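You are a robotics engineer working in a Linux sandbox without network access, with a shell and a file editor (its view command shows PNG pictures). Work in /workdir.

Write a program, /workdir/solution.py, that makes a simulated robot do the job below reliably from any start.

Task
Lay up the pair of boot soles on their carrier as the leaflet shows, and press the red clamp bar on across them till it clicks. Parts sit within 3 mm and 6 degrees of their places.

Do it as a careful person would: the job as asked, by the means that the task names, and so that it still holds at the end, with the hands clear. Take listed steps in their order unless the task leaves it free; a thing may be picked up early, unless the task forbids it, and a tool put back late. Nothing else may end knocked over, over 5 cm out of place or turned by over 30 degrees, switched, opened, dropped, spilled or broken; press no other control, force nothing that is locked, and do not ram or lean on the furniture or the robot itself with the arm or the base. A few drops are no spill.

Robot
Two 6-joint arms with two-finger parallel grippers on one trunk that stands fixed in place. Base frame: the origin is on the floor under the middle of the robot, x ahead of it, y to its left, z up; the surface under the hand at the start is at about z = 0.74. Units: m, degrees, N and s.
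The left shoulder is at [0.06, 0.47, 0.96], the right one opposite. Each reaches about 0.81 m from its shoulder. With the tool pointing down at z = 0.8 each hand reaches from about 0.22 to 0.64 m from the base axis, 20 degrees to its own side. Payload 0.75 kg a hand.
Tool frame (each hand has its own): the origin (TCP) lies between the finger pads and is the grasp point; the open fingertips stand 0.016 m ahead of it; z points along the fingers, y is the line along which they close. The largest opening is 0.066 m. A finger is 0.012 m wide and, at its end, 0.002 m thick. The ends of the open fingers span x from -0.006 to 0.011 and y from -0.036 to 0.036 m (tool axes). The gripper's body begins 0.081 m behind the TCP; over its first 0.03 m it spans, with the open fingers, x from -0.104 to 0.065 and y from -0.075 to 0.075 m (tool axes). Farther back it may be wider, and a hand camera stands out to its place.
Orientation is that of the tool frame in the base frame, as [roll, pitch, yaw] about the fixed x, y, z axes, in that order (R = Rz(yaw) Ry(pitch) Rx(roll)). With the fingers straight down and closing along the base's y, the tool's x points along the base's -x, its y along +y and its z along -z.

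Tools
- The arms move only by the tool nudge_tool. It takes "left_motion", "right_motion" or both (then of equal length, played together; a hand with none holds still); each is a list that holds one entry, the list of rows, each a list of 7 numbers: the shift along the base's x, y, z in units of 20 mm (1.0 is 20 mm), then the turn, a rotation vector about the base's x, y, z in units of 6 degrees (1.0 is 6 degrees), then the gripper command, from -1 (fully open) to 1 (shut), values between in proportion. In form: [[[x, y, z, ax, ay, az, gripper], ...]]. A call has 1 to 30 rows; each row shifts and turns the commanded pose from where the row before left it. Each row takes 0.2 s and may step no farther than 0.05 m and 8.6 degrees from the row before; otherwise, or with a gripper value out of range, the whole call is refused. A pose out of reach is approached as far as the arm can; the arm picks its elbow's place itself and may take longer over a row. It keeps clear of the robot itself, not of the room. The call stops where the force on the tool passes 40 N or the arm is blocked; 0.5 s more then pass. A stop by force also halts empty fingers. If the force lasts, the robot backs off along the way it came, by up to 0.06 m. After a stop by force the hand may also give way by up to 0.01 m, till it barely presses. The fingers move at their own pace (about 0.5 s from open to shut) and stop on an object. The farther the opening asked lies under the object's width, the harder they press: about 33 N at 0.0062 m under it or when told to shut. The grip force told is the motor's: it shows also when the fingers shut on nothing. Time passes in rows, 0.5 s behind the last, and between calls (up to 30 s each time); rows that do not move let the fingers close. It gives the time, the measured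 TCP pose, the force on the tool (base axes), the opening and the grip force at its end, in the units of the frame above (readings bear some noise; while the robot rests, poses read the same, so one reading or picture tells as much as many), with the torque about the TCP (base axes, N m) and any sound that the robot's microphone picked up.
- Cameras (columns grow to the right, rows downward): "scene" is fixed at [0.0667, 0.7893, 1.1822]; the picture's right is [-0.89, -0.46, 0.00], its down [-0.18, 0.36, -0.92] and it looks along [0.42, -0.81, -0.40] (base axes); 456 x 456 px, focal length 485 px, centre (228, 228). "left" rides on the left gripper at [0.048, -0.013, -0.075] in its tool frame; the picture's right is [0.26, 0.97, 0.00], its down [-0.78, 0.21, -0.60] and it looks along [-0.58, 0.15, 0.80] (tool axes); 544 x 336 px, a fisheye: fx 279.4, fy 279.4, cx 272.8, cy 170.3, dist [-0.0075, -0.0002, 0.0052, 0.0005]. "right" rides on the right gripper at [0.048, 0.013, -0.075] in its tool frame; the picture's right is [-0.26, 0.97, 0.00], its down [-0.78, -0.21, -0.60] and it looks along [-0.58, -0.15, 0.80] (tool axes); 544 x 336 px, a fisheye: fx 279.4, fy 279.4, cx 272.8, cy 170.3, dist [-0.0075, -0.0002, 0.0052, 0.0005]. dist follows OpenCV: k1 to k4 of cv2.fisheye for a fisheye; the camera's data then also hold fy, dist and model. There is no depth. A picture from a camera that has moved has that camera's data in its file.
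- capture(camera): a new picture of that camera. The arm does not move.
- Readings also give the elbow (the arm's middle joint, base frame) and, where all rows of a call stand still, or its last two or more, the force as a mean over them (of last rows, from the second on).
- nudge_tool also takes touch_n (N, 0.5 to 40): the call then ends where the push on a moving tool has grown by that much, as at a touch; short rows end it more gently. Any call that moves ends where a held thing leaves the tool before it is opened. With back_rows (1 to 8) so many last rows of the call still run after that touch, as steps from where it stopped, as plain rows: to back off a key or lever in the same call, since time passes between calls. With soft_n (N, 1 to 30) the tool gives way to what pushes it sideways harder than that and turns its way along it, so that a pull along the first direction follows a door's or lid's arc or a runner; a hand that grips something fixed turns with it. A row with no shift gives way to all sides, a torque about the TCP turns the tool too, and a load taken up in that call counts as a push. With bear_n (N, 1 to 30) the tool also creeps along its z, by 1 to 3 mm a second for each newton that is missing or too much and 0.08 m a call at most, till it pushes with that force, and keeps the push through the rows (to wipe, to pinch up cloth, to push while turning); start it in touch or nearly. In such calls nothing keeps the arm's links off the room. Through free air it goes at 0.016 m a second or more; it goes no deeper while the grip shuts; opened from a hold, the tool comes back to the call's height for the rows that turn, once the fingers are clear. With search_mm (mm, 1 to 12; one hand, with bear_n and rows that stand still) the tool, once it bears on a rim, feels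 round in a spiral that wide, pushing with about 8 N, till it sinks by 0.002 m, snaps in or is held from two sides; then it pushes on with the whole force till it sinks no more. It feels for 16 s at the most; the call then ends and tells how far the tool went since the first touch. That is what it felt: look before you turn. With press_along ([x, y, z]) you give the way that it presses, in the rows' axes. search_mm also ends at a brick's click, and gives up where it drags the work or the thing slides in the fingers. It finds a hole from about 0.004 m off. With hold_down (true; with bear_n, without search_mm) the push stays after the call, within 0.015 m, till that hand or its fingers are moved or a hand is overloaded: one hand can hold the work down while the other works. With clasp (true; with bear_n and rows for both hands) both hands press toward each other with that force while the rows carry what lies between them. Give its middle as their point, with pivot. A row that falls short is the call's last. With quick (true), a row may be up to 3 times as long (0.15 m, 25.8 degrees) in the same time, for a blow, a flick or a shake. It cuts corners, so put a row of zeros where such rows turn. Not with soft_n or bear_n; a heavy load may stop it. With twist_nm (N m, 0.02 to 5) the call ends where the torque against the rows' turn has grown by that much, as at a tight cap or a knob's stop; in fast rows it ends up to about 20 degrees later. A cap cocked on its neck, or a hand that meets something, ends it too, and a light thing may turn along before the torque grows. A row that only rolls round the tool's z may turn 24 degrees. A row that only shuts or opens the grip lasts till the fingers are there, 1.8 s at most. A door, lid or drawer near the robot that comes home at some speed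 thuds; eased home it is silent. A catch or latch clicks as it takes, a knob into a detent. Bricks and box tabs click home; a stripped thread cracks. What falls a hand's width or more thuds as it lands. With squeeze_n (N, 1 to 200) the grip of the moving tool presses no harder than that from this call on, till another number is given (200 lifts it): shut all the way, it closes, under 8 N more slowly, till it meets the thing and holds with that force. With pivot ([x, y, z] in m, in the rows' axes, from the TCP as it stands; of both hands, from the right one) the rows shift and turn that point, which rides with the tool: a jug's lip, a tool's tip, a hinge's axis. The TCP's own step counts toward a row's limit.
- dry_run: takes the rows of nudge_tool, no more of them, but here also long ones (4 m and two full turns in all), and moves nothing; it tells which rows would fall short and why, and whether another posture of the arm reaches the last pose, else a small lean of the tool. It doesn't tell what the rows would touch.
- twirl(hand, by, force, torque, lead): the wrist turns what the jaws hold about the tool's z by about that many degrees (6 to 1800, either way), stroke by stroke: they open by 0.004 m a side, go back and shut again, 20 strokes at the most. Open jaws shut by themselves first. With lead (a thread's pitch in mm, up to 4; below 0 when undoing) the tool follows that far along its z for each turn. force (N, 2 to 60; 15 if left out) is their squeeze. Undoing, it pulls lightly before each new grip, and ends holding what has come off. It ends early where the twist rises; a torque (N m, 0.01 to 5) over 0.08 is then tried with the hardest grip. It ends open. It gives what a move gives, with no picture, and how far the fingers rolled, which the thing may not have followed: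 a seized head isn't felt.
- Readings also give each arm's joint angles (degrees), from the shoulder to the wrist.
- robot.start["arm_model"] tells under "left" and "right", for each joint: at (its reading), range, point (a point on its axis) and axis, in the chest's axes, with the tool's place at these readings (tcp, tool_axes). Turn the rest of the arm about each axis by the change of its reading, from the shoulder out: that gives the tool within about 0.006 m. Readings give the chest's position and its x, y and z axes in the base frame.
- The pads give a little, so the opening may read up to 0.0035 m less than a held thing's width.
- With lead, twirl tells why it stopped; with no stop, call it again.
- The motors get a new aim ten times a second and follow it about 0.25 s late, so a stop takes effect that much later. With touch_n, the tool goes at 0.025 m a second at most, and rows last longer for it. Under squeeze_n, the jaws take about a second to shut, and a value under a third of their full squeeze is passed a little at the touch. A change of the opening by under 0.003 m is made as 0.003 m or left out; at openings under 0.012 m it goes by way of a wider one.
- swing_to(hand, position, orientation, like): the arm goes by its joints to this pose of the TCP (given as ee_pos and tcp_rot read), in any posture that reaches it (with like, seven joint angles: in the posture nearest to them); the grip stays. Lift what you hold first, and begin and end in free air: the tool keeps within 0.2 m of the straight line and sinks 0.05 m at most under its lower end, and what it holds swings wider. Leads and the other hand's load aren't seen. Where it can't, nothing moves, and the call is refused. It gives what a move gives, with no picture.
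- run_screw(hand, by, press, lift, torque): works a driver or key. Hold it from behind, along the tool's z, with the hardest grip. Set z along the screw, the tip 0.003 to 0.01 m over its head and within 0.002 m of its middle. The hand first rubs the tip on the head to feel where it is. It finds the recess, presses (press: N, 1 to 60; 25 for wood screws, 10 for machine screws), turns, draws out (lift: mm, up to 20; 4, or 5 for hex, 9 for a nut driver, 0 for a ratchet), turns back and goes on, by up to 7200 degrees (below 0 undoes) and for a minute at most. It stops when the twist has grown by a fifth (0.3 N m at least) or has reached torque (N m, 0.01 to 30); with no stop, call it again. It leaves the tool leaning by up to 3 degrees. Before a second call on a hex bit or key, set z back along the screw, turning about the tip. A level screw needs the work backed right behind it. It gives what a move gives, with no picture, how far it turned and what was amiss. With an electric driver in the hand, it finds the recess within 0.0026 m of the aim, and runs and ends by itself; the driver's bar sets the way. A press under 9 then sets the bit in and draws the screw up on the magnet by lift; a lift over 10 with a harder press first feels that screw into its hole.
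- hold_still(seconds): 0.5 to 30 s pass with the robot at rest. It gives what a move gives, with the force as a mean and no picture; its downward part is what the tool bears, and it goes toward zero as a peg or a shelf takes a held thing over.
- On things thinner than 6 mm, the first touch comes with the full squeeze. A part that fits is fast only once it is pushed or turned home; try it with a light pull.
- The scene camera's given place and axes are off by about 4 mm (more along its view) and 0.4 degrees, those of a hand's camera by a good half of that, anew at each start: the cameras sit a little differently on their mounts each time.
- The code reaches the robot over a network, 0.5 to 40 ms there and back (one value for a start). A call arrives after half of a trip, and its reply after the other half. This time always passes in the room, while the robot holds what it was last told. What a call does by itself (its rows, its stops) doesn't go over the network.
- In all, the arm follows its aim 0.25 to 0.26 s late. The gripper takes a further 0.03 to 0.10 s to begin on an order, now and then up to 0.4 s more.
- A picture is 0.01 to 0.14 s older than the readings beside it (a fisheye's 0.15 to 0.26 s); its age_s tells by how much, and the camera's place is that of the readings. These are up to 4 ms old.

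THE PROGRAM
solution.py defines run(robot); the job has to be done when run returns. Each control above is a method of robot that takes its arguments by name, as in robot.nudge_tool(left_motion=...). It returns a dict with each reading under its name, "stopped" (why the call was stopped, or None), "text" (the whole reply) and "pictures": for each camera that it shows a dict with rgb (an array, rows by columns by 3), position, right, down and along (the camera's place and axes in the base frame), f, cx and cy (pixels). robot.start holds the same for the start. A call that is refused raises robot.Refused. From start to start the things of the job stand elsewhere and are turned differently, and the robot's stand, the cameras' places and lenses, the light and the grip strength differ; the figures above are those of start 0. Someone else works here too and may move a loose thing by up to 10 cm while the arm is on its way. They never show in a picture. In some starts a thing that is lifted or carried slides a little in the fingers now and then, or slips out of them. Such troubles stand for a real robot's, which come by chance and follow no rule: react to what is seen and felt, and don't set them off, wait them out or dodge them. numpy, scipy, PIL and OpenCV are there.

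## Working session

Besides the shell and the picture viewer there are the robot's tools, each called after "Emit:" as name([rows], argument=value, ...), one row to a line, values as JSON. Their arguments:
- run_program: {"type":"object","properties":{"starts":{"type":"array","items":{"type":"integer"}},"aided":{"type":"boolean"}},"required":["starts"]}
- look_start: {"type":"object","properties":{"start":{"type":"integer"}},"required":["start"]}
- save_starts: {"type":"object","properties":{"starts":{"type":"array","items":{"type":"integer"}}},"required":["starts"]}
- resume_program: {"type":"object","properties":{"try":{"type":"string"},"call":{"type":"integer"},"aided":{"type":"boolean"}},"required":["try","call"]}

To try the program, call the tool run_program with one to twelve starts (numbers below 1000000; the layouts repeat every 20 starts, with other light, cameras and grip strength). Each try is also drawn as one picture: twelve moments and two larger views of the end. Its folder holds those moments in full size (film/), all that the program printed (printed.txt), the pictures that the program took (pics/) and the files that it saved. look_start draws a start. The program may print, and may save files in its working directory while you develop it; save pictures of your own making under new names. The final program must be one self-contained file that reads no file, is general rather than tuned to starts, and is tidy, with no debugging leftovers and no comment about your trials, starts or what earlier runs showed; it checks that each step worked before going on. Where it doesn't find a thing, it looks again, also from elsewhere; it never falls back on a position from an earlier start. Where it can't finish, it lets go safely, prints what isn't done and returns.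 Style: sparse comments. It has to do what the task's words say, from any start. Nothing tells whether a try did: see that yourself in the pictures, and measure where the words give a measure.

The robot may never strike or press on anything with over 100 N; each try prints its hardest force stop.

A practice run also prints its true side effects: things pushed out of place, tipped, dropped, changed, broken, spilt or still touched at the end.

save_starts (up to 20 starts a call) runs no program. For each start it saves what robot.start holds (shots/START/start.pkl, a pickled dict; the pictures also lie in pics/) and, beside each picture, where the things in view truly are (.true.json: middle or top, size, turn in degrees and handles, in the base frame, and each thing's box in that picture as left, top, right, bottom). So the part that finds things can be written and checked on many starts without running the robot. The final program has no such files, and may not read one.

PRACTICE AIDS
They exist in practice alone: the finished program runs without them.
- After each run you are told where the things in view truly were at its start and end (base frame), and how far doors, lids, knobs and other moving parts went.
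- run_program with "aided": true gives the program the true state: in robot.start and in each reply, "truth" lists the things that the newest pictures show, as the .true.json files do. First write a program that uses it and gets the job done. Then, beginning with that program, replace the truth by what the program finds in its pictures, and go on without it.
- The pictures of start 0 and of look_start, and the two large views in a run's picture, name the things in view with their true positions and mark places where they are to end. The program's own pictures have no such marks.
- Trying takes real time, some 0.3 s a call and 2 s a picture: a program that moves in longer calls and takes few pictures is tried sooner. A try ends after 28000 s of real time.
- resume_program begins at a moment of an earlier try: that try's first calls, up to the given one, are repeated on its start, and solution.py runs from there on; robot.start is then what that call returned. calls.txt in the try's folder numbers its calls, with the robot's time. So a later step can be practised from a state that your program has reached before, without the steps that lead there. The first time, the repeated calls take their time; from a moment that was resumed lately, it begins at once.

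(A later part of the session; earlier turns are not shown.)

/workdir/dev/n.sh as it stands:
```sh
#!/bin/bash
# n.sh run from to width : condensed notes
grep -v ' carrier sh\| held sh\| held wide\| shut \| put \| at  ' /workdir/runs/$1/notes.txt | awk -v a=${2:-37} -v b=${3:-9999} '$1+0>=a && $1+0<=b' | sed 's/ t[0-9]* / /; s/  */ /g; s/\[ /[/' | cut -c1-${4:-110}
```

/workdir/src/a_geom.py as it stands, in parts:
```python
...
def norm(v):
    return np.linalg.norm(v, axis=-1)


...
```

Emit:
run_program(starts=[61,62,64,66,69,70,71,72,73,75,76,78], aided=true)

```text
start 61: the program ran to its end; ended at 1188 s after 550 calls; force stops 0; side effects: none; picture: runs/022_start61/film.png
truly, at the start (base frame, m): sole carrier middle [0.538, -0.05, 0.769], turned -90.0 degrees; heel counter middle [0.396, 0.161, 0.775], turned 35.0 degrees; toe guard middle [0.69, 0.163, 0.765], turned 176.0 degrees; heel cushion middle [0.498, 0.131, 0.754], turned -25.0 degrees; nylon shank middle [0.56, 0.228, 0.754], turned -94.0 degrees; forefoot pad middle [0.583, 0.15, 0.754], turned -90.0 degrees; left insole middle [0.537, -0.429, 0.763], turned -90.0 degrees; heel counter middle [0.43, -0.272, 0.775], turned 78.0 degrees; toe guard middle [0.714, -0.285, 0.764], turned -98.0 degrees; heel cushion middle [0.532, -0.279, 0.754], turned 85.0 degrees; nylon shank middle [0.528, -0.328, 0.754], turned -90.0 degrees; forefoot pad middle [0.619, -0.246, 0.754], turned -176.0 degrees; right insole middle [0.537, 0.329, 0.763], turned -90.0 degrees; clamp bar middle [0.573, -0.514, 0.756], turned -178.0 degrees; sole parts board middle [0.538, -0.36, 0.75], turned -90.0 degrees; sole parts board middle [0.538, 0.24, 0.75], turned -90.0 degrees
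truly, at the end (base frame, m): sole carrier middle [0.51, -0.054, 0.769], turned -91.0 degrees; heel counter middle [0.393, 0.021, 0.798], turned -92.0 degrees; toe guard middle [0.627, 0.003, 0.789], turned -97.0 degrees; left insole middle [0.51, 0.01, 0.784], turned -91.0 degrees; heel counter middle [0.391, -0.127, 0.798], turned -90.0 degrees; toe guard middle [0.626, -0.114, 0.789], turned -85.0 degrees; right insole middle [0.509, -0.118, 0.784], turned -91.0 degrees; clamp bar middle [0.51, -0.054, 0.794], turned 89.0 degrees; sole parts board middle [0.538, -0.36, 0.75], turned -90.0 degrees; sole parts board middle [0.538, 0.24, 0.75], turned -90.0 degrees; orange t-shirt middle [0.556, -0.748, 0.784], its own corners (two of the hem, then the upper outer ends) [[0.65, -0.739, 0.744], [0.546, -0.767, 0.742], [0.637, -0.619, 0.752], [0.625, -0.807, 0.741]], the middle of its top edge [0.446, -0.715, 0.744], 12% lying open
Both soles are laid up and the clamp bar has clicked.

start 62: the program ran to its end; ended at 1056 s after 483 calls; force stops 0; side effects: none; picture: runs/022_start62/film.png
truly, at the start (base frame, m): sole carrier middle [0.488, 0.0, 0.769], turned -90.0 degrees; heel counter middle [0.306, 0.216, 0.772], turned 90.0 degrees; toe guard middle [0.613, 0.208, 0.766], turned -90.0 degrees; heel cushion middle [0.433, 0.175, 0.754], turned -123.0 degrees; nylon shank middle [0.505, 0.285, 0.754], turned 119.0 degrees; forefoot pad middle [0.532, 0.211, 0.754], turned 170.0 degrees; left insole middle [0.487, -0.379, 0.763], turned -90.0 degrees; heel counter middle [0.32, -0.196, 0.775], turned 99.0 degrees; toe guard middle [0.659, -0.201, 0.764], turned 177.0 degrees; heel cushion middle [0.458, -0.195, 0.754],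 turned -90.0 degrees; nylon shank middle [0.454, -0.289, 0.754], turned -173.0 degrees; forefoot pad middle [0.541, -0.244, 0.754], turned 165.0 degrees; right insole middle [0.487, 0.379, 0.763], turned -90.0 degrees; clamp bar middle [0.488, -0.452, 0.756], turned 180.0 degrees; sole parts board middle [0.488, -0.31, 0.75], turned -90.0 degrees; sole parts board middle [0.488, 0.29, 0.75], turned -90.0 degrees
truly, at the end (base frame, m): sole carrier middle [0.487, -0.001, 0.769], turned -90.0 degrees; heel counter middle [0.37, 0.074, 0.798], turned -91.0 degrees; toe guard middle [0.604, 0.056, 0.789], turned -98.0 degrees; left insole middle [0.486, 0.064, 0.784], turned -90.0 degrees; heel counter middle [0.369, -0.075, 0.798], turned -90.0 degrees; toe guard middle [0.604, -0.061, 0.789], turned -85.0 degrees; right insole middle [0.486, -0.066, 0.784], turned -90.0 degrees; clamp bar middle [0.487, -0.001, 0.794], turned 90.0 degrees; sole parts board middle [0.488, 0.29, 0.75], turned -90.0 degrees; sole parts board middle [0.488, -0.31, 0.75], turned -90.0 degrees; orange t-shirt middle [0.506, -0.698, 0.784], its own corners (two of the hem, then the upper outer ends) [[0.6, -0.689, 0.744], [0.496, -0.717, 0.742], [0.587, -0.569, 0.752], [0.575, -0.757, 0.741]], the middle of its top edge [0.396, -0.665, 0.744], 12% lying open
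Both soles are laid up and the clamp bar has clicked.

start 64: the program ran to its end; ended at 1038 s after 477 calls; force stops 0; side effects: none; picture: runs/022_start64/film.png
truly, at the start (base frame, m): sole carrier middle [0.488, -0.05, 0.769], turned -90.0 degrees; heel counter middle [0.33, 0.181, 0.773], turned -173.0 degrees; toe guard middle [0.613, 0.158, 0.766], turned -90.0 degrees; heel cushion middle [0.458, 0.145, 0.754], turned -90.0 degrees; nylon shank middle [0.478, 0.228, 0.754], turned -90.0 degrees; forefoot pad middle [0.533, 0.15, 0.754], turned -90.0 degrees; left insole middle [0.5, -0.44, 0.763], turned -93.0 degrees; heel counter middle [0.352, -0.256, 0.775], turned 33.0 degrees; toe guard middle [0.661, -0.245, 0.765], turned 177.0 degrees; heel cushion middle [0.479, -0.255, 0.754], turned -92.0 degrees; nylon shank middle [0.534, -0.385, 0.754], turned -93.0 degrees; forefoot pad middle [0.554, -0.263, 0.754], turned -92.0 degrees; right insole middle [0.487, 0.329, 0.763], turned -90.0 degrees; clamp bar middle [0.498, -0.513, 0.756], turned 178.0 degrees; sole parts board middle [0.488, 0.24, 0.75], turned -90.0 degrees; sole parts board middle [0.504, -0.371, 0.75], turned -92.0 degrees
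truly, at the end (base frame, m): sole carrier middle [0.489, -0.047, 0.769], turned -90.0 degrees; heel counter middle [0.371, 0.026, 0.798], turned -90.0 degrees; toe guard middle [0.606, 0.012, 0.789], turned -97.0 degrees; left insole middle [0.487, 0.017, 0.784], turned -90.0 degrees; heel counter middle [0.372, -0.122, 0.798], turned -89.0 degrees; toe guard middle [0.605, -0.105, 0.789], turned -83.0 degrees; right insole middle [0.489, -0.113, 0.784], turned -90.0 degrees; clamp bar middle [0.489, -0.047, 0.794], turned 91.0 degrees; sole parts board middle [0.504, -0.371, 0.75], turned -93.0 degrees; sole parts board middle [0.488, 0.24, 0.75], turned -90.0 degrees; orange t-shirt middle [0.507, -0.747, 0.784], its own corners (two of the hem, then the upper outer ends) [[0.601, -0.739, 0.744], [0.496, -0.767, 0.742], [0.587, -0.618, 0.752], [0.576, -0.807, 0.741]], the middle of its top edge [0.396, -0.715, 0.744], 12% lying open; edge fence middle [0.593, 0.702, 0.769], turned -180.0 degrees
Both soles are laid up and the clamp bar has clicked.

start 66: the program ran to its end; ended at 1193 s after 541 calls; force stops 0; side effects: none; picture: runs/022_start66/film.png
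truly, at the start (base frame, m): sole carrier middle [0.538, 0.05, 0.769], turned -90.0 degrees; heel counter middle [0.413, 0.271, 0.775], turned 76.0 degrees; toe guard middle [0.663, 0.258, 0.766], turned -90.0 degrees; heel cushion middle [0.508, 0.245, 0.754], turned -90.0 degrees; nylon shank middle [0.528, 0.328, 0.754], turned -90.0 degrees; forefoot pad middle [0.583, 0.25, 0.754], turned -90.0 degrees; left insole middle [0.548, -0.336, 0.763], turned -89.0 degrees; heel counter middle [0.411, -0.161, 0.775], turned -167.0 degrees; toe guard middle [0.693, -0.175, 0.766], turned 117.0 degrees; heel cushion middle [0.525, -0.191, 0.754], turned -54.0 degrees; nylon shank middle [0.442, -0.275, 0.754], turned 86.0 degrees; forefoot pad middle [0.59, -0.156, 0.754], turned -89.0 degrees; right insole middle [0.537, 0.429, 0.763], turned -90.0 degrees; clamp bar middle [0.55, -0.409, 0.756], turned -179.0 degrees; sole parts board middle [0.538, 0.34, 0.75], turned -90.0 degrees
truly, at the end (base frame, m): sole carrier middle [0.508, 0.049, 0.769], turned -91.0 degrees; heel counter middle [0.391, 0.125, 0.798], turned -90.0 degrees; toe guard middle [0.625, 0.107, 0.789], turned -98.0 degrees; left insole middle [0.507, 0.115, 0.784], turned -91.0 degrees; heel counter middle [0.389, -0.023, 0.798], turned -90.0 degrees; toe guard middle [0.624, -0.01, 0.789], turned -84.0 degrees; right insole middle [0.506, -0.014, 0.784], turned -90.0 degrees; clamp bar middle [0.508, 0.049, 0.794], turned 90.0 degrees; sole parts board middle [0.538, 0.34, 0.75], turned -90.0 degrees; sole parts board middle [0.547, -0.267, 0.75], turned -89.0 degrees; orange t-shirt middle [0.557, -0.647, 0.784], its own corners (two of the hem, then the upper outer ends) [[0.651,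 -0.639, 0.744], [0.546, -0.667, 0.742], [0.637, -0.518, 0.752], [0.625, -0.707, 0.741]], the middle of its top edge [0.446, -0.615, 0.744], 12% lying open
Both soles are laid up and the clamp bar has clicked.

start 69: the program ran to its end; ended at 1009 s after 464 calls; force stops 0; side effects: none; picture: runs/022_start69/film.png
truly, at the start (base frame, m): sole carrier middle [0.488, 0.0, 0.769], turned -90.0 degrees; heel counter middle [0.32, 0.202, 0.773], turned 166.0 degrees; toe guard middle [0.613, 0.208, 0.766], turned -90.0 degrees; heel cushion middle [0.458, 0.195, 0.754], turned -90.0 degrees; nylon shank middle [0.478, 0.278, 0.754], turned -90.0 degrees; forefoot pad middle [0.533, 0.2, 0.754], turned -90.0 degrees; left insole middle [0.487, -0.379, 0.763], turned -90.0 degrees; heel counter middle [0.35, -0.22, 0.775], turned 52.0 degrees; toe guard middle [0.627, -0.252, 0.766], turned 12.0 degrees; heel cushion middle [0.465, -0.219, 0.754], turned -80.0 degrees; nylon shank middle [0.469, -0.301, 0.754], turned -160.0 degrees; forefoot pad middle [0.533, -0.2, 0.754], turned -90.0 degrees; right insole middle [0.487, 0.379, 0.763], turned -90.0 degrees; clamp bar middle [0.488, -0.452, 0.756], turned -180.0 degrees; sole parts board middle [0.488, -0.31, 0.75], turned -90.0 degrees; sole parts board middle [0.488, 0.29, 0.75], turned -90.0 degrees
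truly, at the end (base frame, m): sole carrier middle [0.488, 0.0, 0.769], turned -90.0 degrees; heel counter middle [0.37, 0.074, 0.798], turned -90.0 degrees; toe guard middle [0.604, 0.059, 0.789], turned -96.0 degrees; left insole middle [0.486, 0.065, 0.784], turned -90.0 degrees; heel counter middle [0.37, -0.074, 0.798], turned -90.0 degrees; toe guard middle [0.605, -0.058, 0.789], turned -84.0 degrees; right insole middle [0.486, -0.064, 0.784], turned -90.0 degrees; clamp bar middle [0.488, 0.0, 0.794], turned 90.0 degrees; sole parts board middle [0.488, -0.31, 0.75], turned -90.0 degrees; sole parts board middle [0.488, 0.29, 0.75], turned -90.0 degrees; orange t-shirt middle [0.506, -0.698, 0.784], its own corners (two of the hem, then the upper outer ends) [[0.6, -0.689, 0.744], [0.496, -0.717, 0.742], [0.587, -0.569, 0.752], [0.575, -0.757, 0.741]], the middle of its top edge [0.396, -0.665, 0.744], 12% lying open
Both soles are laid up and the clamp bar has clicked.

start 70: the program ran to its end; ended at 1009 s after 459 calls; force stops 0; side effects: none; picture: runs/022_start70/film.png
truly, at the start (base frame, m): sole carrier middle [0.488, 0.05, 0.769], turned -90.0 degrees; heel counter middle [0.368, 0.255, 0.775], turned -90.0 degrees; toe guard middle [0.636, 0.297, 0.766], turned -77.0 degrees; heel cushion middle [0.44, 0.231, 0.754], turned 156.0 degrees; nylon shank middle [0.506, 0.332, 0.754], turned 50.0 degrees; forefoot pad middle [0.533, 0.25, 0.754], turned -90.0 degrees; left insole middle [0.487, -0.329, 0.763], turned -90.0 degrees; heel counter middle [0.334, -0.15, 0.774], turned -1.0 degrees; toe guard middle [0.622, -0.202, 0.766], turned 68.0 degrees; heel cushion middle [0.47, -0.143, 0.754], turned 83.0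 degrees; nylon shank middle [0.412, -0.248, 0.754], turned 57.0 degrees; forefoot pad middle [0.533, -0.15, 0.754], turned -90.0 degrees; right insole middle [0.487, 0.429, 0.763], turned -90.0 degrees; clamp bar middle [0.488, -0.402, 0.756], turned -180.0 degrees; sole parts board middle [0.488, -0.26, 0.75], turned -90.0 degrees; sole parts board middle [0.488, 0.34, 0.75], turned -90.0 degrees
truly, at the end (base frame, m): sole carrier middle [0.487, 0.051, 0.769], turned -90.0 degrees; heel counter middle [0.369, 0.124, 0.798], turned -90.0 degrees; toe guard middle [0.604, 0.11, 0.789], turned -95.0 degrees; left insole middle [0.486, 0.115, 0.784], turned -90.0 degrees; heel counter middle [0.37, -0.023, 0.798], turned -90.0 degrees; toe guard middle [0.604, -0.007, 0.789], turned -83.0 degrees; right insole middle [0.486, -0.015, 0.784], turned -90.0 degrees; clamp bar middle [0.487, 0.051, 0.794], turned 90.0 degrees; sole parts board middle [0.488, 0.34, 0.75], turned -90.0 degrees; sole parts board middle [0.488, -0.26, 0.75], turned -90.0 degrees; orange t-shirt middle [0.506, -0.648, 0.784], its own corners (two of the hem, then the upper outer ends) [[0.6, -0.639, 0.744], [0.496, -0.667, 0.742], [0.587, -0.519, 0.752], [0.575, -0.707, 0.741]], the middle of its top edge [0.396, -0.615, 0.744], 12% lying open
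Both soles are laid up and the clamp bar has clicked.

start 71: the program ran to its end; ended at 1014 s after 459 calls; force stops 0; side effects: none; picture: runs/022_start71/film.png
truly, at the start (base frame, m): sole carrier middle [0.488, 0.0, 0.769], turned -90.0 degrees; heel counter middle [0.365, 0.238, 0.775], turned -136.0 degrees; toe guard middle [0.613, 0.208, 0.766], turned -90.0 degrees; heel cushion middle [0.458, 0.195, 0.754], turned -90.0 degrees; nylon shank middle [0.478, 0.278, 0.754], turned -90.0 degrees; forefoot pad middle [0.533, 0.2, 0.754], turned -90.0 degrees; left insole middle [0.488, -0.386, 0.763], turned -90.0 degrees; heel counter middle [0.337, -0.225, 0.775], turned 176.0 degrees; toe guard middle [0.641, -0.221, 0.765], turned 1.0 degrees; heel cushion middle [0.444, -0.223, 0.754], turned -64.0 degrees; nylon shank middle [0.478, -0.285, 0.754], turned -90.0 degrees; forefoot pad middle [0.535, -0.22, 0.754], turned 72.0 degrees; right insole middle [0.487, 0.379, 0.763], turned -90.0 degrees; clamp bar middle [0.488, -0.459, 0.756], turned -180.0 degrees; sole parts board middle [0.488, -0.317, 0.75], turned -90.0 degrees; sole parts board middle [0.488, 0.29, 0.75], turned -90.0 degrees
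truly, at the end (base frame, m): sole carrier middle [0.484, 0.004, 0.769], turned -90.0 degrees; heel counter middle [0.366, 0.077, 0.798], turned -89.0 degrees; toe guard middle [0.601, 0.063, 0.789], turned -97.0 degrees; left insole middle [0.482, 0.069, 0.784], turned -90.0 degrees; heel counter middle [0.367, -0.071, 0.798], turned -90.0 degrees; toe guard middle [0.601, -0.054, 0.789], turned -83.0 degrees; right insole middle [0.483, -0.062, 0.784], turned -90.0 degrees; clamp bar middle [0.484, 0.004, 0.794], turned 90.0 degrees; sole parts board middle [0.488, -0.317, 0.75], turned -90.0 degrees; sole parts board middle [0.488, 0.29, 0.75], turned -90.0 degrees; orange t-shirt middle [0.506, -0.698, 0.784], its own corners (two of the hem, then the upper outer ends) [[0.6, -0.689, 0.744], [0.496, -0.717, 0.742], [0.587, -0.569, 0.752], [0.575, -0.757, 0.741]], the middle of its top edge [0.396, -0.665, 0.744], 12% lying open
Both soles are laid up and the clamp bar has clicked.

start 72: the program ran to its end; ended at 992 s after 431 calls; force stops 0; side effects: none; picture: runs/022_start72/film.png
truly, at the start (base frame, m): sole carrier middle [0.488, 0.0, 0.769], turned -90.0 degrees; heel counter middle [0.316, 0.229, 0.774], turned -57.0 degrees; toe guard middle [0.613, 0.208, 0.766], turned -90.0 degrees; heel cushion middle [0.458, 0.195, 0.754], turned -90.0 degrees; nylon shank middle [0.524, 0.299, 0.754], turned 66.0 degrees; forefoot pad middle [0.533, 0.2, 0.754], turned -90.0 degrees; left insole middle [0.487, -0.379, 0.763], turned -90.0 degrees; heel counter middle [0.368, -0.205, 0.775], turned -90.0 degrees; toe guard middle [0.671, -0.216, 0.764], turned 134.0 degrees; heel cushion middle [0.458, -0.195, 0.754],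 turned -90.0 degrees; nylon shank middle [0.392, -0.303, 0.754], turned 135.0 degrees; forefoot pad middle [0.564, -0.228, 0.754], turned -4.0 degrees; right insole middle [0.487, 0.379, 0.763], turned -90.0 degrees; clamp bar middle [0.488, -0.452, 0.756], turned -180.0 degrees; sole parts board middle [0.488, 0.29, 0.75], turned -90.0 degrees
truly, at the end (base frame, m): sole carrier middle [0.486, -0.002, 0.769], turned -90.0 degrees; heel counter middle [0.368, 0.072, 0.798], turned -90.0 degrees; toe guard middle [0.602, 0.057, 0.789], turned -96.0 degrees; left insole middle [0.484, 0.063, 0.784], turned -90.0 degrees; heel counter middle [0.368, -0.076, 0.798], turned -90.0 degrees; toe guard middle [0.602, -0.061, 0.789], turned -84.0 degrees; right insole middle [0.484, -0.067, 0.784], turned -90.0 degrees; clamp bar middle [0.486, -0.002, 0.794], turned 90.0 degrees; sole parts board middle [0.488, 0.29, 0.75], turned -90.0 degrees; sole parts board middle [0.488, -0.31, 0.75], turned -90.0 degrees; orange t-shirt middle [0.506, -0.698, 0.784], its own corners (two of the hem, then the upper outer ends) [[0.6, -0.689, 0.744], [0.496, -0.717, 0.742], [0.587, -0.569, 0.752], [0.575, -0.757, 0.741]], the middle of its top edge [0.396, -0.665, 0.744], 12% lying open
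Both soles are laid up and the clamp bar has clicked.

start 73: the program ran to its end; ended at 983 s after 439 calls; force stops 0; side effects: none; picture: runs/022_start73/film.png
truly, at the start (base frame, m): sole carrier middle [0.538, 0.0, 0.769], turned -90.0 degrees; heel counter middle [0.401, 0.231, 0.775], turned 149.0 degrees; toe guard middle [0.663, 0.208, 0.766], turned -90.0 degrees; heel cushion middle [0.508, 0.195, 0.754], turned -90.0 degrees; nylon shank middle [0.528, 0.278, 0.754], turned -90.0 degrees; forefoot pad middle [0.583, 0.2, 0.754], turned -90.0 degrees; left insole middle [0.538, -0.379, 0.763], turned -90.0 degrees; heel counter middle [0.418, -0.205, 0.775], turned -90.0 degrees; toe guard middle [0.705, -0.247, 0.766], turned 72.0 degrees; heel cushion middle [0.515, -0.175, 0.754], turned 127.0 degrees; nylon shank middle [0.549, -0.282, 0.754], turned -135.0 degrees; forefoot pad middle [0.583, -0.2, 0.754], turned -90.0 degrees; right insole middle [0.537, 0.379, 0.763], turned -90.0 degrees; clamp bar middle [0.538, -0.452, 0.756], turned -180.0 degrees; sole parts board middle [0.538, -0.31, 0.75], turned -90.0 degrees; sole parts board middle [0.538, 0.29, 0.75], turned -90.0 degrees
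truly, at the end (base frame, m): sole carrier middle [0.51, -0.01, 0.769], turned -91.0 degrees; heel counter middle [0.393, 0.065, 0.798], turned -91.0 degrees; toe guard middle [0.627, 0.048, 0.789], turned -96.0 degrees; left insole middle [0.509, 0.055, 0.784], turned -91.0 degrees; heel counter middle [0.391, -0.083, 0.798], turned -91.0 degrees; toe guard middle [0.626, -0.07, 0.789], turned -84.0 degrees; right insole middle [0.51, -0.075, 0.784], turned -91.0 degrees; clamp bar middle [0.51, -0.01, 0.794], turned 90.0 degrees; sole parts board middle [0.538, -0.31, 0.75], turned -90.0 degrees; sole parts board middle [0.538, 0.29, 0.75], turned -90.0 degrees; orange t-shirt middle [0.557, -0.697, 0.784], its own corners (two of the hem, then the upper outer ends) [[0.651, -0.689, 0.744], [0.546, -0.717, 0.742], [0.637, -0.568, 0.752], [0.626, -0.757, 0.741]], the middle of its top edge [0.446, -0.665, 0.744], 12% lying open
Both soles are laid up and the clamp bar has clicked.

start 75: the program ran to its end; ended at 1062 s after 480 calls; force stops 0; side effects: none; picture: runs/022_start75/film.png
truly, at the start (base frame, m): sole carrier middle [0.488, 0.1, 0.769], turned -90.0 degrees; heel counter middle [0.341, 0.334, 0.775], turned -112.0 degrees; toe guard middle [0.613, 0.308, 0.766], turned -90.0 degrees; heel cushion middle [0.458, 0.295, 0.754], turned -90.0 degrees; nylon shank middle [0.488, 0.394, 0.754], turned -121.0 degrees; forefoot pad middle [0.533, 0.3, 0.754], turned -90.0 degrees; left insole middle [0.487, -0.279, 0.763], turned -90.0 degrees; heel counter middle [0.334, -0.111, 0.775], turned -77.0 degrees; toe guard middle [0.647, -0.146, 0.763], turned -47.0 degrees; heel cushion middle [0.418, -0.129, 0.754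], turned -15.0 degrees; nylon shank middle [0.478, -0.178, 0.754], turned -90.0 degrees; forefoot pad middle [0.533, -0.1, 0.754], turned -90.0 degrees; right insole middle [0.487, 0.479, 0.763], turned -90.0 degrees; clamp bar middle [0.488, -0.352, 0.756], turned -180.0 degrees; sole parts board middle [0.488, 0.39, 0.75], turned -90.0 degrees; sole parts board middle [0.488, -0.21, 0.75], turned -90.0 degrees
truly, at the end (base frame, m): sole carrier middle [0.493, 0.099, 0.769], turned -90.0 degrees; heel counter middle [0.374, 0.173, 0.798], turned -90.0 degrees; toe guard middle [0.609, 0.159, 0.789], turned -94.0 degrees; left insole middle [0.491, 0.164, 0.784], turned -90.0 degrees; heel counter middle [0.375, 0.024, 0.798], turned -89.0 degrees; toe guard middle [0.609, 0.042, 0.789], turned -83.0 degrees; right insole middle [0.492, 0.035, 0.784], turned -90.0 degrees; clamp bar middle [0.493, 0.099, 0.794], turned -90.0 degrees; sole parts board middle [0.488, 0.39, 0.75], turned -90.0 degrees; orange t-shirt middle [0.506, -0.598, 0.784], its own corners (two of the hem, then the upper outer ends) [[0.6, -0.589, 0.744], [0.496, -0.617, 0.742], [0.587, -0.469, 0.752], [0.575, -0.657, 0.741]], the middle of its top edge [0.396, -0.565, 0.744], 12% lying open; sole parts board middle [0.488, -0.21, 0.75], turned -90.0 degrees
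Both soles are laid up and the clamp bar has clicked.

start 76: the program ran to its end; ended at 999 s after 437 calls; force stops 0; side effects: none; picture: runs/022_start76/film.png
truly, at the start (base frame, m): sole carrier middle [0.438, -0.05, 0.769], turned -90.0 degrees; heel counter middle [0.318, 0.155, 0.775], turned -90.0 degrees; toe guard middle [0.578, 0.183, 0.766], turned -173.0 degrees; heel cushion middle [0.393, 0.137, 0.754], turned -31.0 degrees; nylon shank middle [0.425, 0.243, 0.754], turned 72.0 degrees; forefoot pad middle [0.483, 0.15, 0.754], turned -90.0 degrees; left insole middle [0.482, -0.452, 0.763], turned -81.0 degrees; heel counter middle [0.301, -0.287, 0.775], turned 22.0 degrees; toe guard middle [0.612, -0.253, 0.764], turned -176.0 degrees; heel cushion middle [0.423, -0.275, 0.754], turned -81.0 degrees; nylon shank middle [0.531, -0.373, 0.754], turned -98.0 degrees; forefoot pad middle [0.498, -0.268, 0.754], turned -81.0 degrees; right insole middle [0.437, 0.329, 0.763], turned -90.0 degrees; clamp bar middle [0.511, -0.529, 0.756], turned 14.0 degrees; sole parts board middle [0.438, 0.24, 0.75], turned -90.0 degrees; sole parts board middle [0.471, -0.384, 0.75], turned -81.0 degrees
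truly, at the end (base frame, m): sole carrier middle [0.439, -0.047, 0.769], turned -89.0 degrees; heel counter middle [0.32, 0.026, 0.798], turned -90.0 degrees; toe guard middle [0.555, 0.013, 0.789], turned -97.0 degrees; left insole middle [0.436, 0.019, 0.784], turned -89.0 degrees; heel counter middle [0.322, -0.122, 0.798], turned -88.0 degrees; toe guard middle [0.556, -0.105, 0.789], turned -85.0 degrees; right insole middle [0.438, -0.112, 0.784], turned -90.0 degrees; clamp bar middle [0.439, -0.047, 0.794], turned -90.0 degrees; sole parts board middle [0.471, -0.383, 0.75], turned -81.0 degrees; sole parts board middle [0.438, 0.24, 0.75], turned -90.0 degrees; orange t-shirt middle [0.456, -0.748, 0.784], its own corners (two of the hem, then the upper outer ends) [[0.55, -0.739, 0.744], [0.446, -0.767, 0.742], [0.537, -0.619, 0.752], [0.525, -0.807, 0.741]], the middle of its top edge [0.346, -0.715, 0.744], 12% lying open; edge fence middle [0.543, 0.702, 0.769], turned -180.0 degrees; polishing cloth middle [0.721, 0.338, 0.761], its own corners [[0.674, 0.294, 0.745], [0.721, 0.248, 0.745], [0.779, 0.383, 0.745], [0.659, 0.352, 0.752]], 22% lying open
Both soles are laid up and the clamp bar has clicked.

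start 78: the program ran to its end; ended at 1220 s after 508 calls; force stops 0; side effects: none; picture: runs/022_start78/film.png
truly, at the start (base frame, m): sole carrier middle [0.538, 0.05, 0.769], turned -90.0 degrees; heel counter middle [0.418, 0.255, 0.775], turned -90.0 degrees; toe guard middle [0.663, 0.258, 0.766], turned -90.0 degrees; heel cushion middle [0.513, 0.237, 0.754], turned 44.0 degrees; nylon shank middle [0.528, 0.328, 0.754], turned -90.0 degrees; forefoot pad middle [0.583, 0.25, 0.754], turned -90.0 degrees; left insole middle [0.576, -0.354, 0.763], turned -90.0 degrees; heel counter middle [0.414, -0.172, 0.773], turned 11.0 degrees; toe guard middle [0.703, -0.184, 0.766], turned -90.0 degrees; heel cushion middle [0.547, -0.17, 0.754], turned -90.0 degrees; nylon shank middle [0.522, -0.268, 0.754], turned 131.0 degrees; forefoot pad middle [0.622, -0.175, 0.754], turned -90.0 degrees; right insole middle [0.537, 0.429, 0.763], turned -90.0 degrees; clamp bar middle [0.577, -0.427, 0.756], turned 180.0 degrees; sole parts board middle [0.538, 0.34, 0.75], turned -90.0 degrees
truly, at the end (base frame, m): sole carrier middle [0.509, 0.055, 0.769], turned -89.0 degrees; heel counter middle [0.39, 0.126, 0.798], turned -88.0 degrees; toe guard middle [0.624, 0.115, 0.789], turned -97.0 degrees; heel cushion middle [0.404, 0.127, 0.777], turned 46.0 degrees; nylon shank middle [0.485, 0.129, 0.777], turned 88.0 degrees; forefoot pad middle [0.576, 0.121, 0.777], turned -96.0 degrees; left insole middle [0.468, 0.065, 0.784], turned 0.0 degrees; heel counter middle [0.393, -0.022, 0.798], turned -88.0 degrees; toe guard middle [0.626, -0.002, 0.789], turned -83.0 degrees; heel cushion middle [0.407, -0.021, 0.777], turned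 -89.0 degrees; nylon shank middle [0.488, -0.021, 0.777], turned 93.0 degrees; forefoot pad middle [0.579, -0.008, 0.779], turned -81.0 degrees; right insole middle [0.537, 0.429, 0.763], turned -90.0 degrees; clamp bar middle [0.577, -0.427, 0.756], turned 180.0 degrees; sole parts board middle [0.538, 0.34, 0.75], turned -90.0 degrees; sole parts board middle [0.578, -0.285, 0.75], turned -90.0 degrees
Stopped: there is no way to take the right heel cushion.
Not done: lay the right heel cushion, lay the left insole, lay the right insole, lay the clamp bar, press the clamp bar on
```

```bash
cd /workdir; cp solution.py dev/sol_022.py; cp -r src dev/src_022; python3 dev/s.py '022*'
```

```text
== 022_start61
 | 36 reach | 40 post | 47 lehecu l10 p2 i | 70 rihecu r10 p2 i | 94 lesh l20 p8 i | 144 rish r10 <153 SLIP> r5 p3 i | 194 lefopa l-40 p5 i | 229 rifopa r25 r20 p3 i | 270 leheco l10 p3 i | 297 riheco r10 p1 i | 318 letogu l35 p1 l40 p1 i | 360 ritogu r45 p8 i i i i i i[2.3 0.2 -2.5 w0.8] i[2.1 -0.2 1.0 w0.8] i[1.3 0.0 1.7 w0.8] i i i i[1.8 0.2 -1.4 w0.8] | 426 lein r-25 p1 i[0.3 -0.6 3.0 w0.8] | 446 riin l40 p1 r0 r-10 p1 i i i[1.9 1.0 2.4 w0.9] | 516 clba r15 p1 i | 536 reach 15 {541 snap} 25 i
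== 022_start62
36 lehecu l10 p2 i[-0.5 -0.5 2.3 w0.9] i[-0.5 -0.3 2.5 w0.9] <61 the left heel cushion does not sit in its place> l10 p2 i | 87 rihecu r10 r10 p1 i | 118 lesh l15 p1 i | 139 rish r10 p3 i | 166 lefopa l25 p1 i | 187 rifopa r25 p2 i | 211 leheco l10 p5 i | 247 riheco r10 p1 i | 268 letogu l35 p1 i | 287 ritogu r40 p3 i i i i i i i i[1.8 -0.1 0.1 w0.8] i[2.0 -1.2 -1.1 w0.8] i i i[4.9 -1.5 -0.8 w0.7] i | 337 lein r-15 p1 l5 p1 i | 374 riin l20 p1 r0 p1 r0 p1 i[2.4 2.2 6.9 w0.9] i i i | 446 clba r25 p1 i | 466 reach 15 {474 snap} 25 i[-0.6 -1.6 0.1 w0.9]
== 022_start64
36 lehecu l10 p2 i | 59 rihecu r10 p1 i | 80 lesh l15 p2 i | 107 rish r10(26.5) <119 SLIP> r10 p1 i | 153 lefopa l35 p2 i | 178 rifopa r20 p1 i | 198 leheco l10 p2 i | 222 riheco r10 p2 i | 245 letogu l40 p2 i | 268 ritogu r35 p9 <320 the right toe guard does not go in> r35 p1 i i i i i i i i i i i | 355 lein r-20 p3 i[-0.1 -0.7 2.8 w0.9] | 384 riin l30 p1 r0 p1 i i i | 438 clba r15 p2 i | 463 reach 15 {468 snap} 25 i
== 022_start66
 | 36 reach | 41 post | 48 lehecu l10 p1 i | 66 rihecu r10 p1 i | 87 lesh l10 p1 i | 107 rish r15 p1 i | 127 lefopa l20 p1 i | 147 rifopa r-45 p7 i[0.7 1.2 2.0 w0.9] i[0.3 0.6 2.4 w0.9] <194 the right forefoot pad does not sit in its place> r40 <207 the fingers missed the right forefoot pad> r40 r40(21.3) p2 i | 248 leheco l10 p1 i | 268 riheco r10 p8 i | 315 letogu l30 p2 i | 338 ritogu r35 p1 r40 p5 i i i i i i i i i i i | 407 lein r25 p1 l0 p2 i | 452 riin l-20 p2 i[-0.7 0.7 2.9 w0.9] i | 490 clba r10 p1 r40 p1 i[0.0 0.0 2.3 w0.9] | 525 reach 15 {532 snap} 25 i
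== 022_start69
36 lehecu l10 l10 p1 i | 67 rihecu r10 p1 i | 86 lesh l15 p4 i | 118 rish r10 p1 i | 139 lefopa l25 p1 i | 161 rifopa r25 p1 i | 181 leheco l10 p3 i | 209 riheco r10 p2 i | 234 letogu l35 p3 i | 261 ritogu r20 p1 r35 p4 i i i i i i[-0.3 -1.5 2.4 w0.8] i i i i i[2.9 -0.1 0.1 w0.8] i | 330 lein r-15 p1 l5 p1 i[-0.9 -0.1 2.6 w0.9] | 368 riin l-15 p1 r5 p2 i i i[0.6 0.6 2.2 w0.9] i | 423 clba r25 p2 i | 448 reach 15 {455 snap} 25 i
== 022_start70
36 lehecu l10 p2 i | 59 rihecu r10 p3 i | 88 lesh l15 p1 i | 109 rish r15 p2 i | 135 lefopa l20 p1 i | 155 rifopa r30 p2 i | 179 leheco l10 p2 i | 202 riheco r10 p1 i | 223 letogu l30 p3 i | 250 ritogu r20 p1 r40 p5 i[-3.1 -2.9 5.0 w0.9] i[-2.9 -3.0 5.0 w0.8] <305 the right toe guard does not sit in its place> l40 p1 i i i i i i[1.9 0.1 -1.9 w0.8] i[-0.4 -0.7 2.0 w0.9] i i i i i | 346 lein r20 p1 l0 p1 i | 384 riin l-20 p2 i[-0.4 -0.9 2.0 w0.9] i i | 423 clba r30 p1 i | 443 reach 15 {450 snap} 25 i
== 022_start71
36 lehecu l10 p1 i | 55 rihecu r10 p3 i[-0.5 -0.3 2.5 w0.8] i[-0.5 -0.3 2.6 w0.9] <85 the right heel cushion does not sit in its place> r10 p3 i | 114 lesh l15 p1 i | 136 rish r10 p1 i | 157 lefopa l25 p1 i | 177 rifopa r25 p1 i | 197 leheco l10 p3 i | 224 riheco r10 p1 i | 243 letogu l35 p1 i | 262 ritogu r25 p1 r35 p2 i i i i i i i i i i i[3.1 -1.3 -0.3 w0.8] i | 322 lein r-15 p1 l5 p1 i | 361 riin l-15 p1 r5 p2 i i i | 417 clba r20 p1 i | 437 reach 15 25 {446 snap} 30 i[-0.1 3.3 2.5 w0.9] i[0.0 -0.0 1.7 w0.9]
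== 022_start72
36 lehecu l10 p1 i | 55 rihecu r10 p1 i | 74 lesh l15 p1 i | 95 rish r10 p2 i | 118 lefopa l25 p1 i | 140 rifopa r30 r35 p1 i | 174 leheco l10 p1 i | 193 riheco r10 p1 i | 212 letogu l35 p2 i | 235 ritogu r30 p1 r35 p2 i i i i i i i i i i i[2.9 -0.5 -0.5 w0.8] i | 293 lein r20 p1 l5 p1 i[-0.7 -0.1 1.8 w0.9] | 334 riin l20 p1 r0 p1 i[1.9 2.0 6.5 w0.8] i[0.1 -0.2 1.6 w0.7] i i | 389 clba r25 p1 i | 409 reach 15 25 {418 snap} 30 i[-0.3 3.4 2.4 w0.9] i
== 022_start73
 | 36 reach | 40 post | 47 lehecu l10 p2 i | 70 rihecu r10 p1 i | 92 lesh l10 p1 i | 112 rish r10 p1 i | 131 lefopa l30 p1 i | 151 rifopa r30 p2 i | 176 leheco l10 p1 i | 197 riheco r10 p4 i | 228 letogu l35 p1 i | 247 ritogu r25 p1 r40 p1 i i i i i i i[0.0 -0.1 2.3 w0.8] i i i i i | 302 lein r25(10.4) p1 l0 p1 i | 344 riin l25 p1 r5 p2 i[1.7 0.5 0.5 w0.9] i i | 402 clba r20 p1 i[-0.3 0.1 1.8 w0.9] | 423 reach 15 25 {429 snap} 30 i
== 022_start75
36 lehecu l10 <46 the fingers missed the left heel cushion> l10 l10 p1 i | 78 rihecu r10 p4 i | 110 lesh l15 p2 i | 137 rish r25 p1 i | 158 lefopa l10 p1 i | 179 rifopa r15 p1 l35 p2 i | 222 leheco l10 p1 i | 240 riheco r10 p5 i | 276 letogu l20 p3 i | 304 ritogu r35 p1 l30 p1 i[-0.1 1.1 4.2 w0.8] i[0.8 0.2 2.0 w0.8] i i i i i[0.8 1.6 -0.3 w0.8] i[0.6 0.1 1.9 w0.8] i i i i i[2.1 0.4 -1.9 w0.8] | 364 lein r35(10.0) p1 l10 p1 i[-0.3 0.2 2.9 w0.9] | 402 riin l-10 p1 i i | 438 clba r35 p2 i | 464 reach 15 {471 snap} 25 i
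== 022_start76
36 lehecu l10 p2 i | 59 rihecu r10 p1 i | 78 lesh l15 l10 p1 i | 112 rish r15 p2 i | 137 lefopa l25 p1 i | 158 rifopa r10 p1 i | 177 leheco l10 p2 i | 200 riheco r10 p2 i | 225 letogu l25 p1 l35 p1 i | 265 ritogu r20 p6 i i i i i i i i i i i[2.7 -1.2 -1.1 w0.8] i | 324 lein r15 p1 i | 347 riin l20 p1 r0 p1 i i i[-0.3 0.1 3.4 w0.9] i | 401 clba r15 p1 i | 422 reach 15 {427 snap} 25 i
== 022_start78
 | 36 reach | 42 post | 49 lehecu l10 p2 i | 71 rihecu r10 p1 i | 92 lesh l10 p1 i | 113 rish r20 p2 i | 140 lefopa l25 p1 i | 161 rifopa r40 <169 SLIP> r40 r-40 p8 i | 232 leheco l10 p4 i | 264 riheco r10 p1 i | 284 letogu l30 p1 i | 303 ritogu r45 p2 i i i i i i i i i i i | 341 lein r25 p1 l5 <369 SLIP> i i i i i[1.9 -0.2 3.6 w0.8] i[-0.6 4.3 -4.4 w0.8] i[-0.6 4.3 -4.4 w0.8] i i[0.3 0.0 1.8 w0.8] i[1.8 -0.2 -2.4 w0.9] | 404 rihecu l-50(inf) <415 there is no way to take the right heel cushion> l-50(inf) <428 there is no way to take the right heel cushion> l-50(inf) <441 there is no way to take the right heel cushion> l-50(inf) <454 there is no way to take the right heel cushion> l-50(inf) <467 there is no way to take the right heel cushion> l-50(inf) <480 there is no way to take the right heel cushion> l-50(inf) <495 there is no way to take the right heel cushion> l-50(inf) <507 there is no way to take the right heel cushion>
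```

View /workdir/runs/022_start78/film.png

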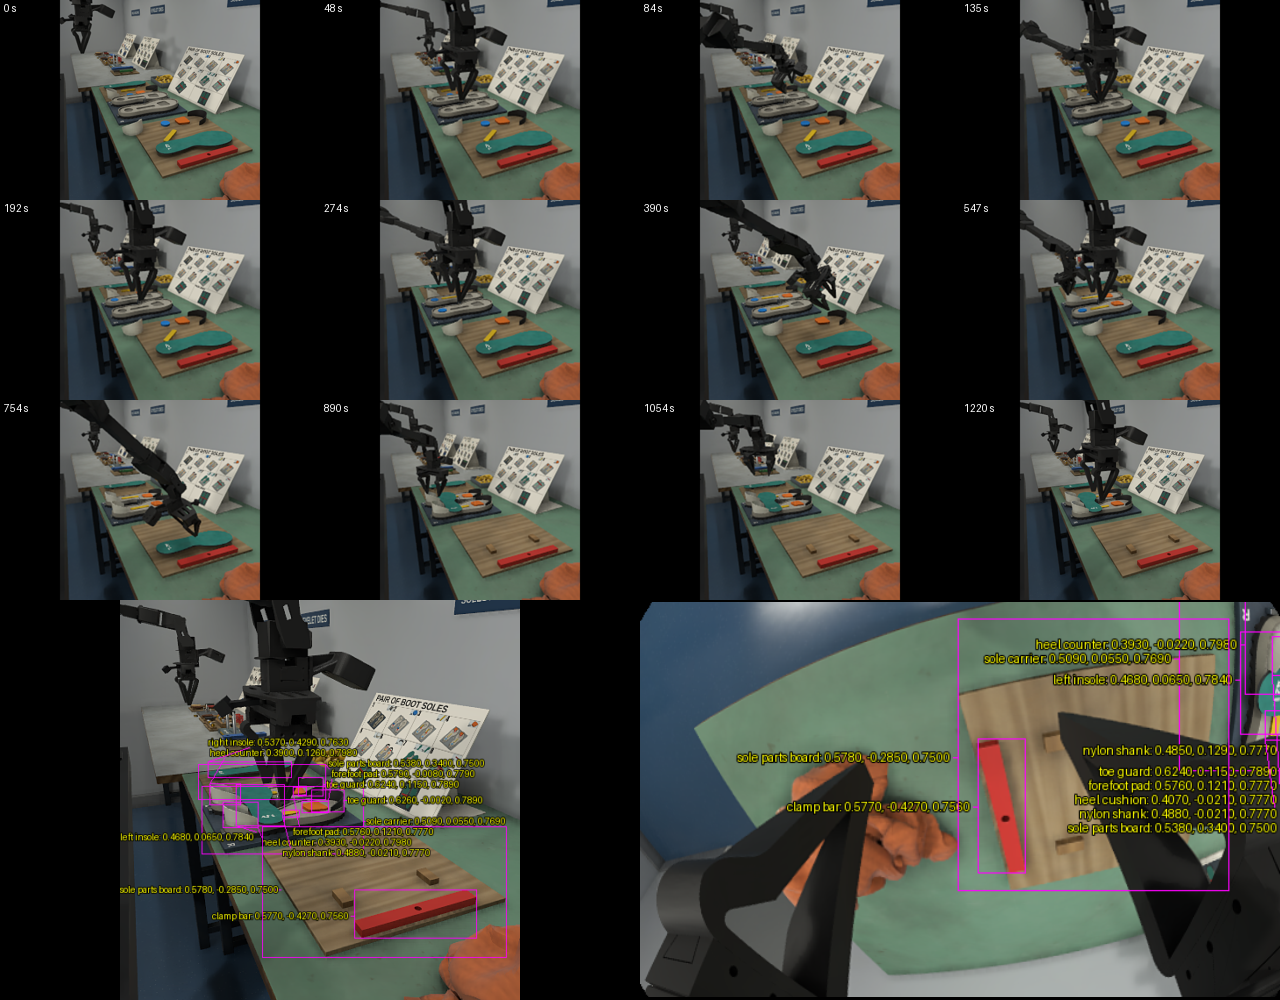

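```bash
cd /workdir; cat > dev/fin.py <<'E'
"""last seen truth of each part against its place"""
import sys,glob,pickle,numpy as np
NOM={'heel cushion':(-104,74,777,0),'nylon shank':(-22,74.4,777,-2.3),'forefoot pad':(69.3,64.3,777,-7),'heel counter':(-118,74,798,0),'toe guard':(117,59,789,-6.5),'insole':(-1,65,784,0),'clamp bar':(0,0,794,90)}
for a in sys.argv[1:]:
  for d in sorted(glob.glob('/workdir/runs/'+a)):
    L=pickle.load(open(d+'/log.pkl','rb')); last={}; C=None
    for i,(n,kw,r) in enumerate(L):
        if not isinstance(r,dict) or n!='capture': continue
        tr=r.get('truth') or []
        car=[t for t in tr if t['name']=='sole carrier']
        if not car: continue
        C=car[0]; a_=np.radians(C['yaw']+90); R=np.array([[np.cos(a_),np.sin(a_)],[-np.sin(a_),np.cos(a_)]])
        for t in tr:
            k='insole' if 'insole' in t['name'] else t['name']
            if k not in NOM: continue
            p=R@(np.array(t['centre'][:2])-C['centre'][:2])*1000; s=1 if p[1]>0 else -1
            if k=='clamp bar': s=0
            x,y,z,yaw=NOM[k]; e=np.r_[p-[x,y*s],t['centre'][2]*1000-z]
            if np.hypot(*e[:2])<25: last[k,s]=(e,((t['yaw']-C['yaw']-yaw*(s or 1)+45)%90-45)*(k!='heel cushion'),t.get('tilt',0),i)
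    out=[]
    for k in NOM:
        for s in ((0,) if k=='clamp bar' else (1,-1)):
            nm=' lr'[s]+k.split()[-1][:3]
            if (k,s) not in last: out.append(nm+' MISSING'); continue
            e,yaw,tl,i=last[k,s]
            if np.linalg.norm(e)>1.9 or abs(e[2])>.9 or abs(yaw)>3 or tl>1.5: out.append('%s(%.1f %.1f %.1f y%.0f t%.0f @%d)'%(nm,*e,yaw,tl,i))
    print(d[14:],' '.join(out))
E
python3 dev/fin.py '022*'; python3 - <<'E'
import pickle
L=pickle.load(open('/workdir/runs/022_start78/log.pkl','rb'))
print([t for t in L[-2][2]['truth'] if 'pad' in t['name']])
E
```

```text
022_start61 
022_start62 lgua(0.0 -2.0 0.0 y-2 t0 @482)
022_start64 
022_start66 rgua(0.0 2.0 0.0 y0 t0 @540) rins(0.1 2.0 0.0 y1 t0 @540)
022_start69 
022_start70 
022_start71 
022_start72 
022_start73 rins(2.1 0.0 0.0 y0 t0 @437)
022_start75 rgua(-1.0 2.0 0.0 y0 t0 @479)
022_start76 rcus(-1.3 1.8 0.0 y0 t0 @436)
022_start78 rpad(-0.4 0.1 2.0 y1 t5 @507) lins MISSING rins MISSING  bar MISSING
[{'name': 'forefoot pad', 'centre': [0.576, 0.121, 0.777], 'size': [0.056, 0.052, 0.01], 'yaw': -96.0, 'tilt': 0, 'foot_top_z': [0.772, 0.782]}, {'name': 'forefoot pad', 'centre': [0.579, -0.008, 0.779], 'size': [0.056, 0.052, 0.01], 'yaw': -81.0, 'tilt': 5, 'foot_top_z': [0.772, 0.786]}]
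```

```bash
cd /workdir; dev/n.sh 022_start78 161 232 150; echo; dev/n.sh 022_start78 360 420 150
```

```text
161 left forefoot pad sh0.92 n192 [-0.82 0.51 0.4 -0.4 -0.5 0.03 0.92 0.64]
161 inspect [-0.82 0.51 0.4 -0.4 -0.5 0.03 0.92]
161 plan right forefoot pad right 2.9 40
165 right forefoot pad sh0.88 n96 [0.67 -1.96 1.16 0.4 0.09 0.78 0.88 0.27]
169 TEXT stopped in row 2 (right hand): the held thing left the tool; the commanded pose is now the measured one 
169 TROUBLE the right arm stopped: stopped in row 2 (right hand): the held thing left the tool; the commanded pose is now the measured one
173 plan right forefoot pad right 4.5 40
175 right forefoot pad sh0.09 n96 [7.75 6.96 -0.55 0.05 -0.02 -0.51 0.06 0.05]
181 right forefoot pad sh0.92 n228 [1.75 2.1 1.17 -0.18 -0.08 3.36 0.92 0.2 ]
181 right forefoot pad sh0.73 n236 [0.21 2.87 0.95 -0.6 0.42 -6.12 0.73 0.73]
181 right forefoot pad sh0.68 n246 [-2.21 -1.3 8.4 0.03 -0.12 3.15 0.68 0.13]
186 right forefoot pad sh0.87 n156 [0.32 -0.82 1.38 -0.25 0.54 -0.01 0.87 0.62]
186 plan right forefoot pad right 5.5 -40
188 right forefoot pad sh0.85 n69 [-0.28 -0.8 -1.07 0.23 -0.36 -0.99 0.85 0.22]
197 poke [1.09 -0.78 0.08 1.33 3.72 4.96 -0.3 ]
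201 poke [0.4 0.09 0.05 0.66 5.09 5.41 0.8 ]
205 poke [-0.1 -0.32 0.72 0.18 4.89 5.12 0.2 ]
209 poke [-0.65 -0.29 -0.35 0.86 4.9 4.94 -0.7 ]
213 poke [-0.04 -1.3 -0.4 0.62 4.81 5.04 -0.1 ]
217 poke [-0.06 0.54 0.45 0.17 4.83 5.09 0.2 ]
221 poke [0.12 -0.73 -0.35 0.48 4.9 5.14 -0.3 ]
225 poke [0.37 0.35 0.63 0.51 4.64 4.99 -0.1 ]
232 right forefoot pad sh0.83 n156 [-1.23 -1.08 0.89 0.24 0.03 1.36 0.83 0.24]
232 inspect [-1.23 -1.08 0.89 0.24 0.03 1.36 0.83]
232 plan left heel counter left 0.5 10

363 left insole sh0.92 n113 [-0.09 0.29 -2.64 -0.22 0.26 0.36 0.92 0.26]
369 TEXT stopped in row 8 (left hand): the held thing left the tool; the commanded pose is now the measured one 
369 TROUBLE the left arm stopped: stopped in row 8 (left hand): the held thing left the tool; the commanded pose is now the measured one
378 left insole sh0.94 n356 [-0.67 1.18 4.15 0.06 0.21 0.13 0.94 0.22]
382 left insole sh0.86 n230 [0.43 -0.29 0.9 -0.25 -0.81 0.2 0.86 0.64]
391 left heel cushion sh0.87 n104 [0.9 -0.59 0.85 0.48 0.07 0.02 0.87 0.48]
391 inspect [0.9 -0.59 0.85 0.48 0.07 0.02 0.87]
391 left forefoot pad sh0.93 n216 [-1.04 0.5 -0.13 -0.76 -0.67 0.72 0.93 1.01]
391 inspect [-1.04 0.5 -0.13 -0.76 -0.67 0.72 0.93]
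391 left heel counter sh0.93 n170 [-0.23 -0.43 0.26 -0.45 0.17 0.69 0.93 0.49]
391 inspect [-0.23 -0.43 0.26 -0.45 0.17 0.69 0.93]
391 left toe guard sh0.83 n180 [0.78 -0.75 -0.9 -0.37 0.11 -0.83 0.83 0.38]
391 inspect [0.78 -0.75 -0.9 -0.37 0.11 -0.83 0.83]
399 right heel cushion sh0.85 n74 [1.87 -0.24 3.59 -0.08 -0.01 -0. 0.85 0.08]
399 inspect [1.87 -0.24 3.59 -0.08 -0.01 -0. 0.85]
402 right heel cushion sh0.79 n31 [-0.64 4.33 -4.4 -0.15 -0.22 0.01 0.79 0.26]
402 inspect [-0.64 4.33 -4.4 -0.15 -0.22 0.01 0.79]
404 right heel cushion sh0.79 n31 [-0.64 4.33 -4.4 -0.15 -0.22 0.01 0.79 0.26]
404 inspect [-0.64 4.33 -4.4 -0.15 -0.22 0.01 0.79]
404 right forefoot pad sh0.90 n264 [-0.69 -0.47 0.36 0.7 -0.1 0.61 0.9 0.7 ]
404 inspect [-0.69 -0.47 0.36 0.7 -0.1 0.61 0.9 ]
404 right heel counter sh0.80 n183 [0.29 0.03 1.81 0.18 0.69 -1. 0.8 0.71]
404 inspect [0.29 0.03 1.81 0.18 0.69 -1. 0.8 ]
404 right toe guard sh0.89 n153 [1.82 -0.18 -2.41 -0.02 0.15 -2.46 0.89 0.15]
404 inspect [1.82 -0.18 -2.41 -0.02 0.15 -2.46 0.89]
404 plan right heel cushion left inf -50
411 right heel cushion sh0.84 n121 [-0.71 -1. 9.32 -0.15 -0.07 0.01 0.84 0.17]
411 right heel cushion sh0.48 n99 [0.89 1.65 6.36 0.03 -0.03 -0. 0.48 0.04]
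411 right heel cushion sh0.53 n99 [0.66 0.75 3.94 0.02 -0.02 0. 0.53 0.03]
415 right heel cushion sh0.92 n96 [-0.51 -1.47 0.99 -0.26 0.03 -0.08 0.92 0.42]
415 TROUBLE there is no way to take the right heel cushion
417 plan right heel cushion left inf -50
```

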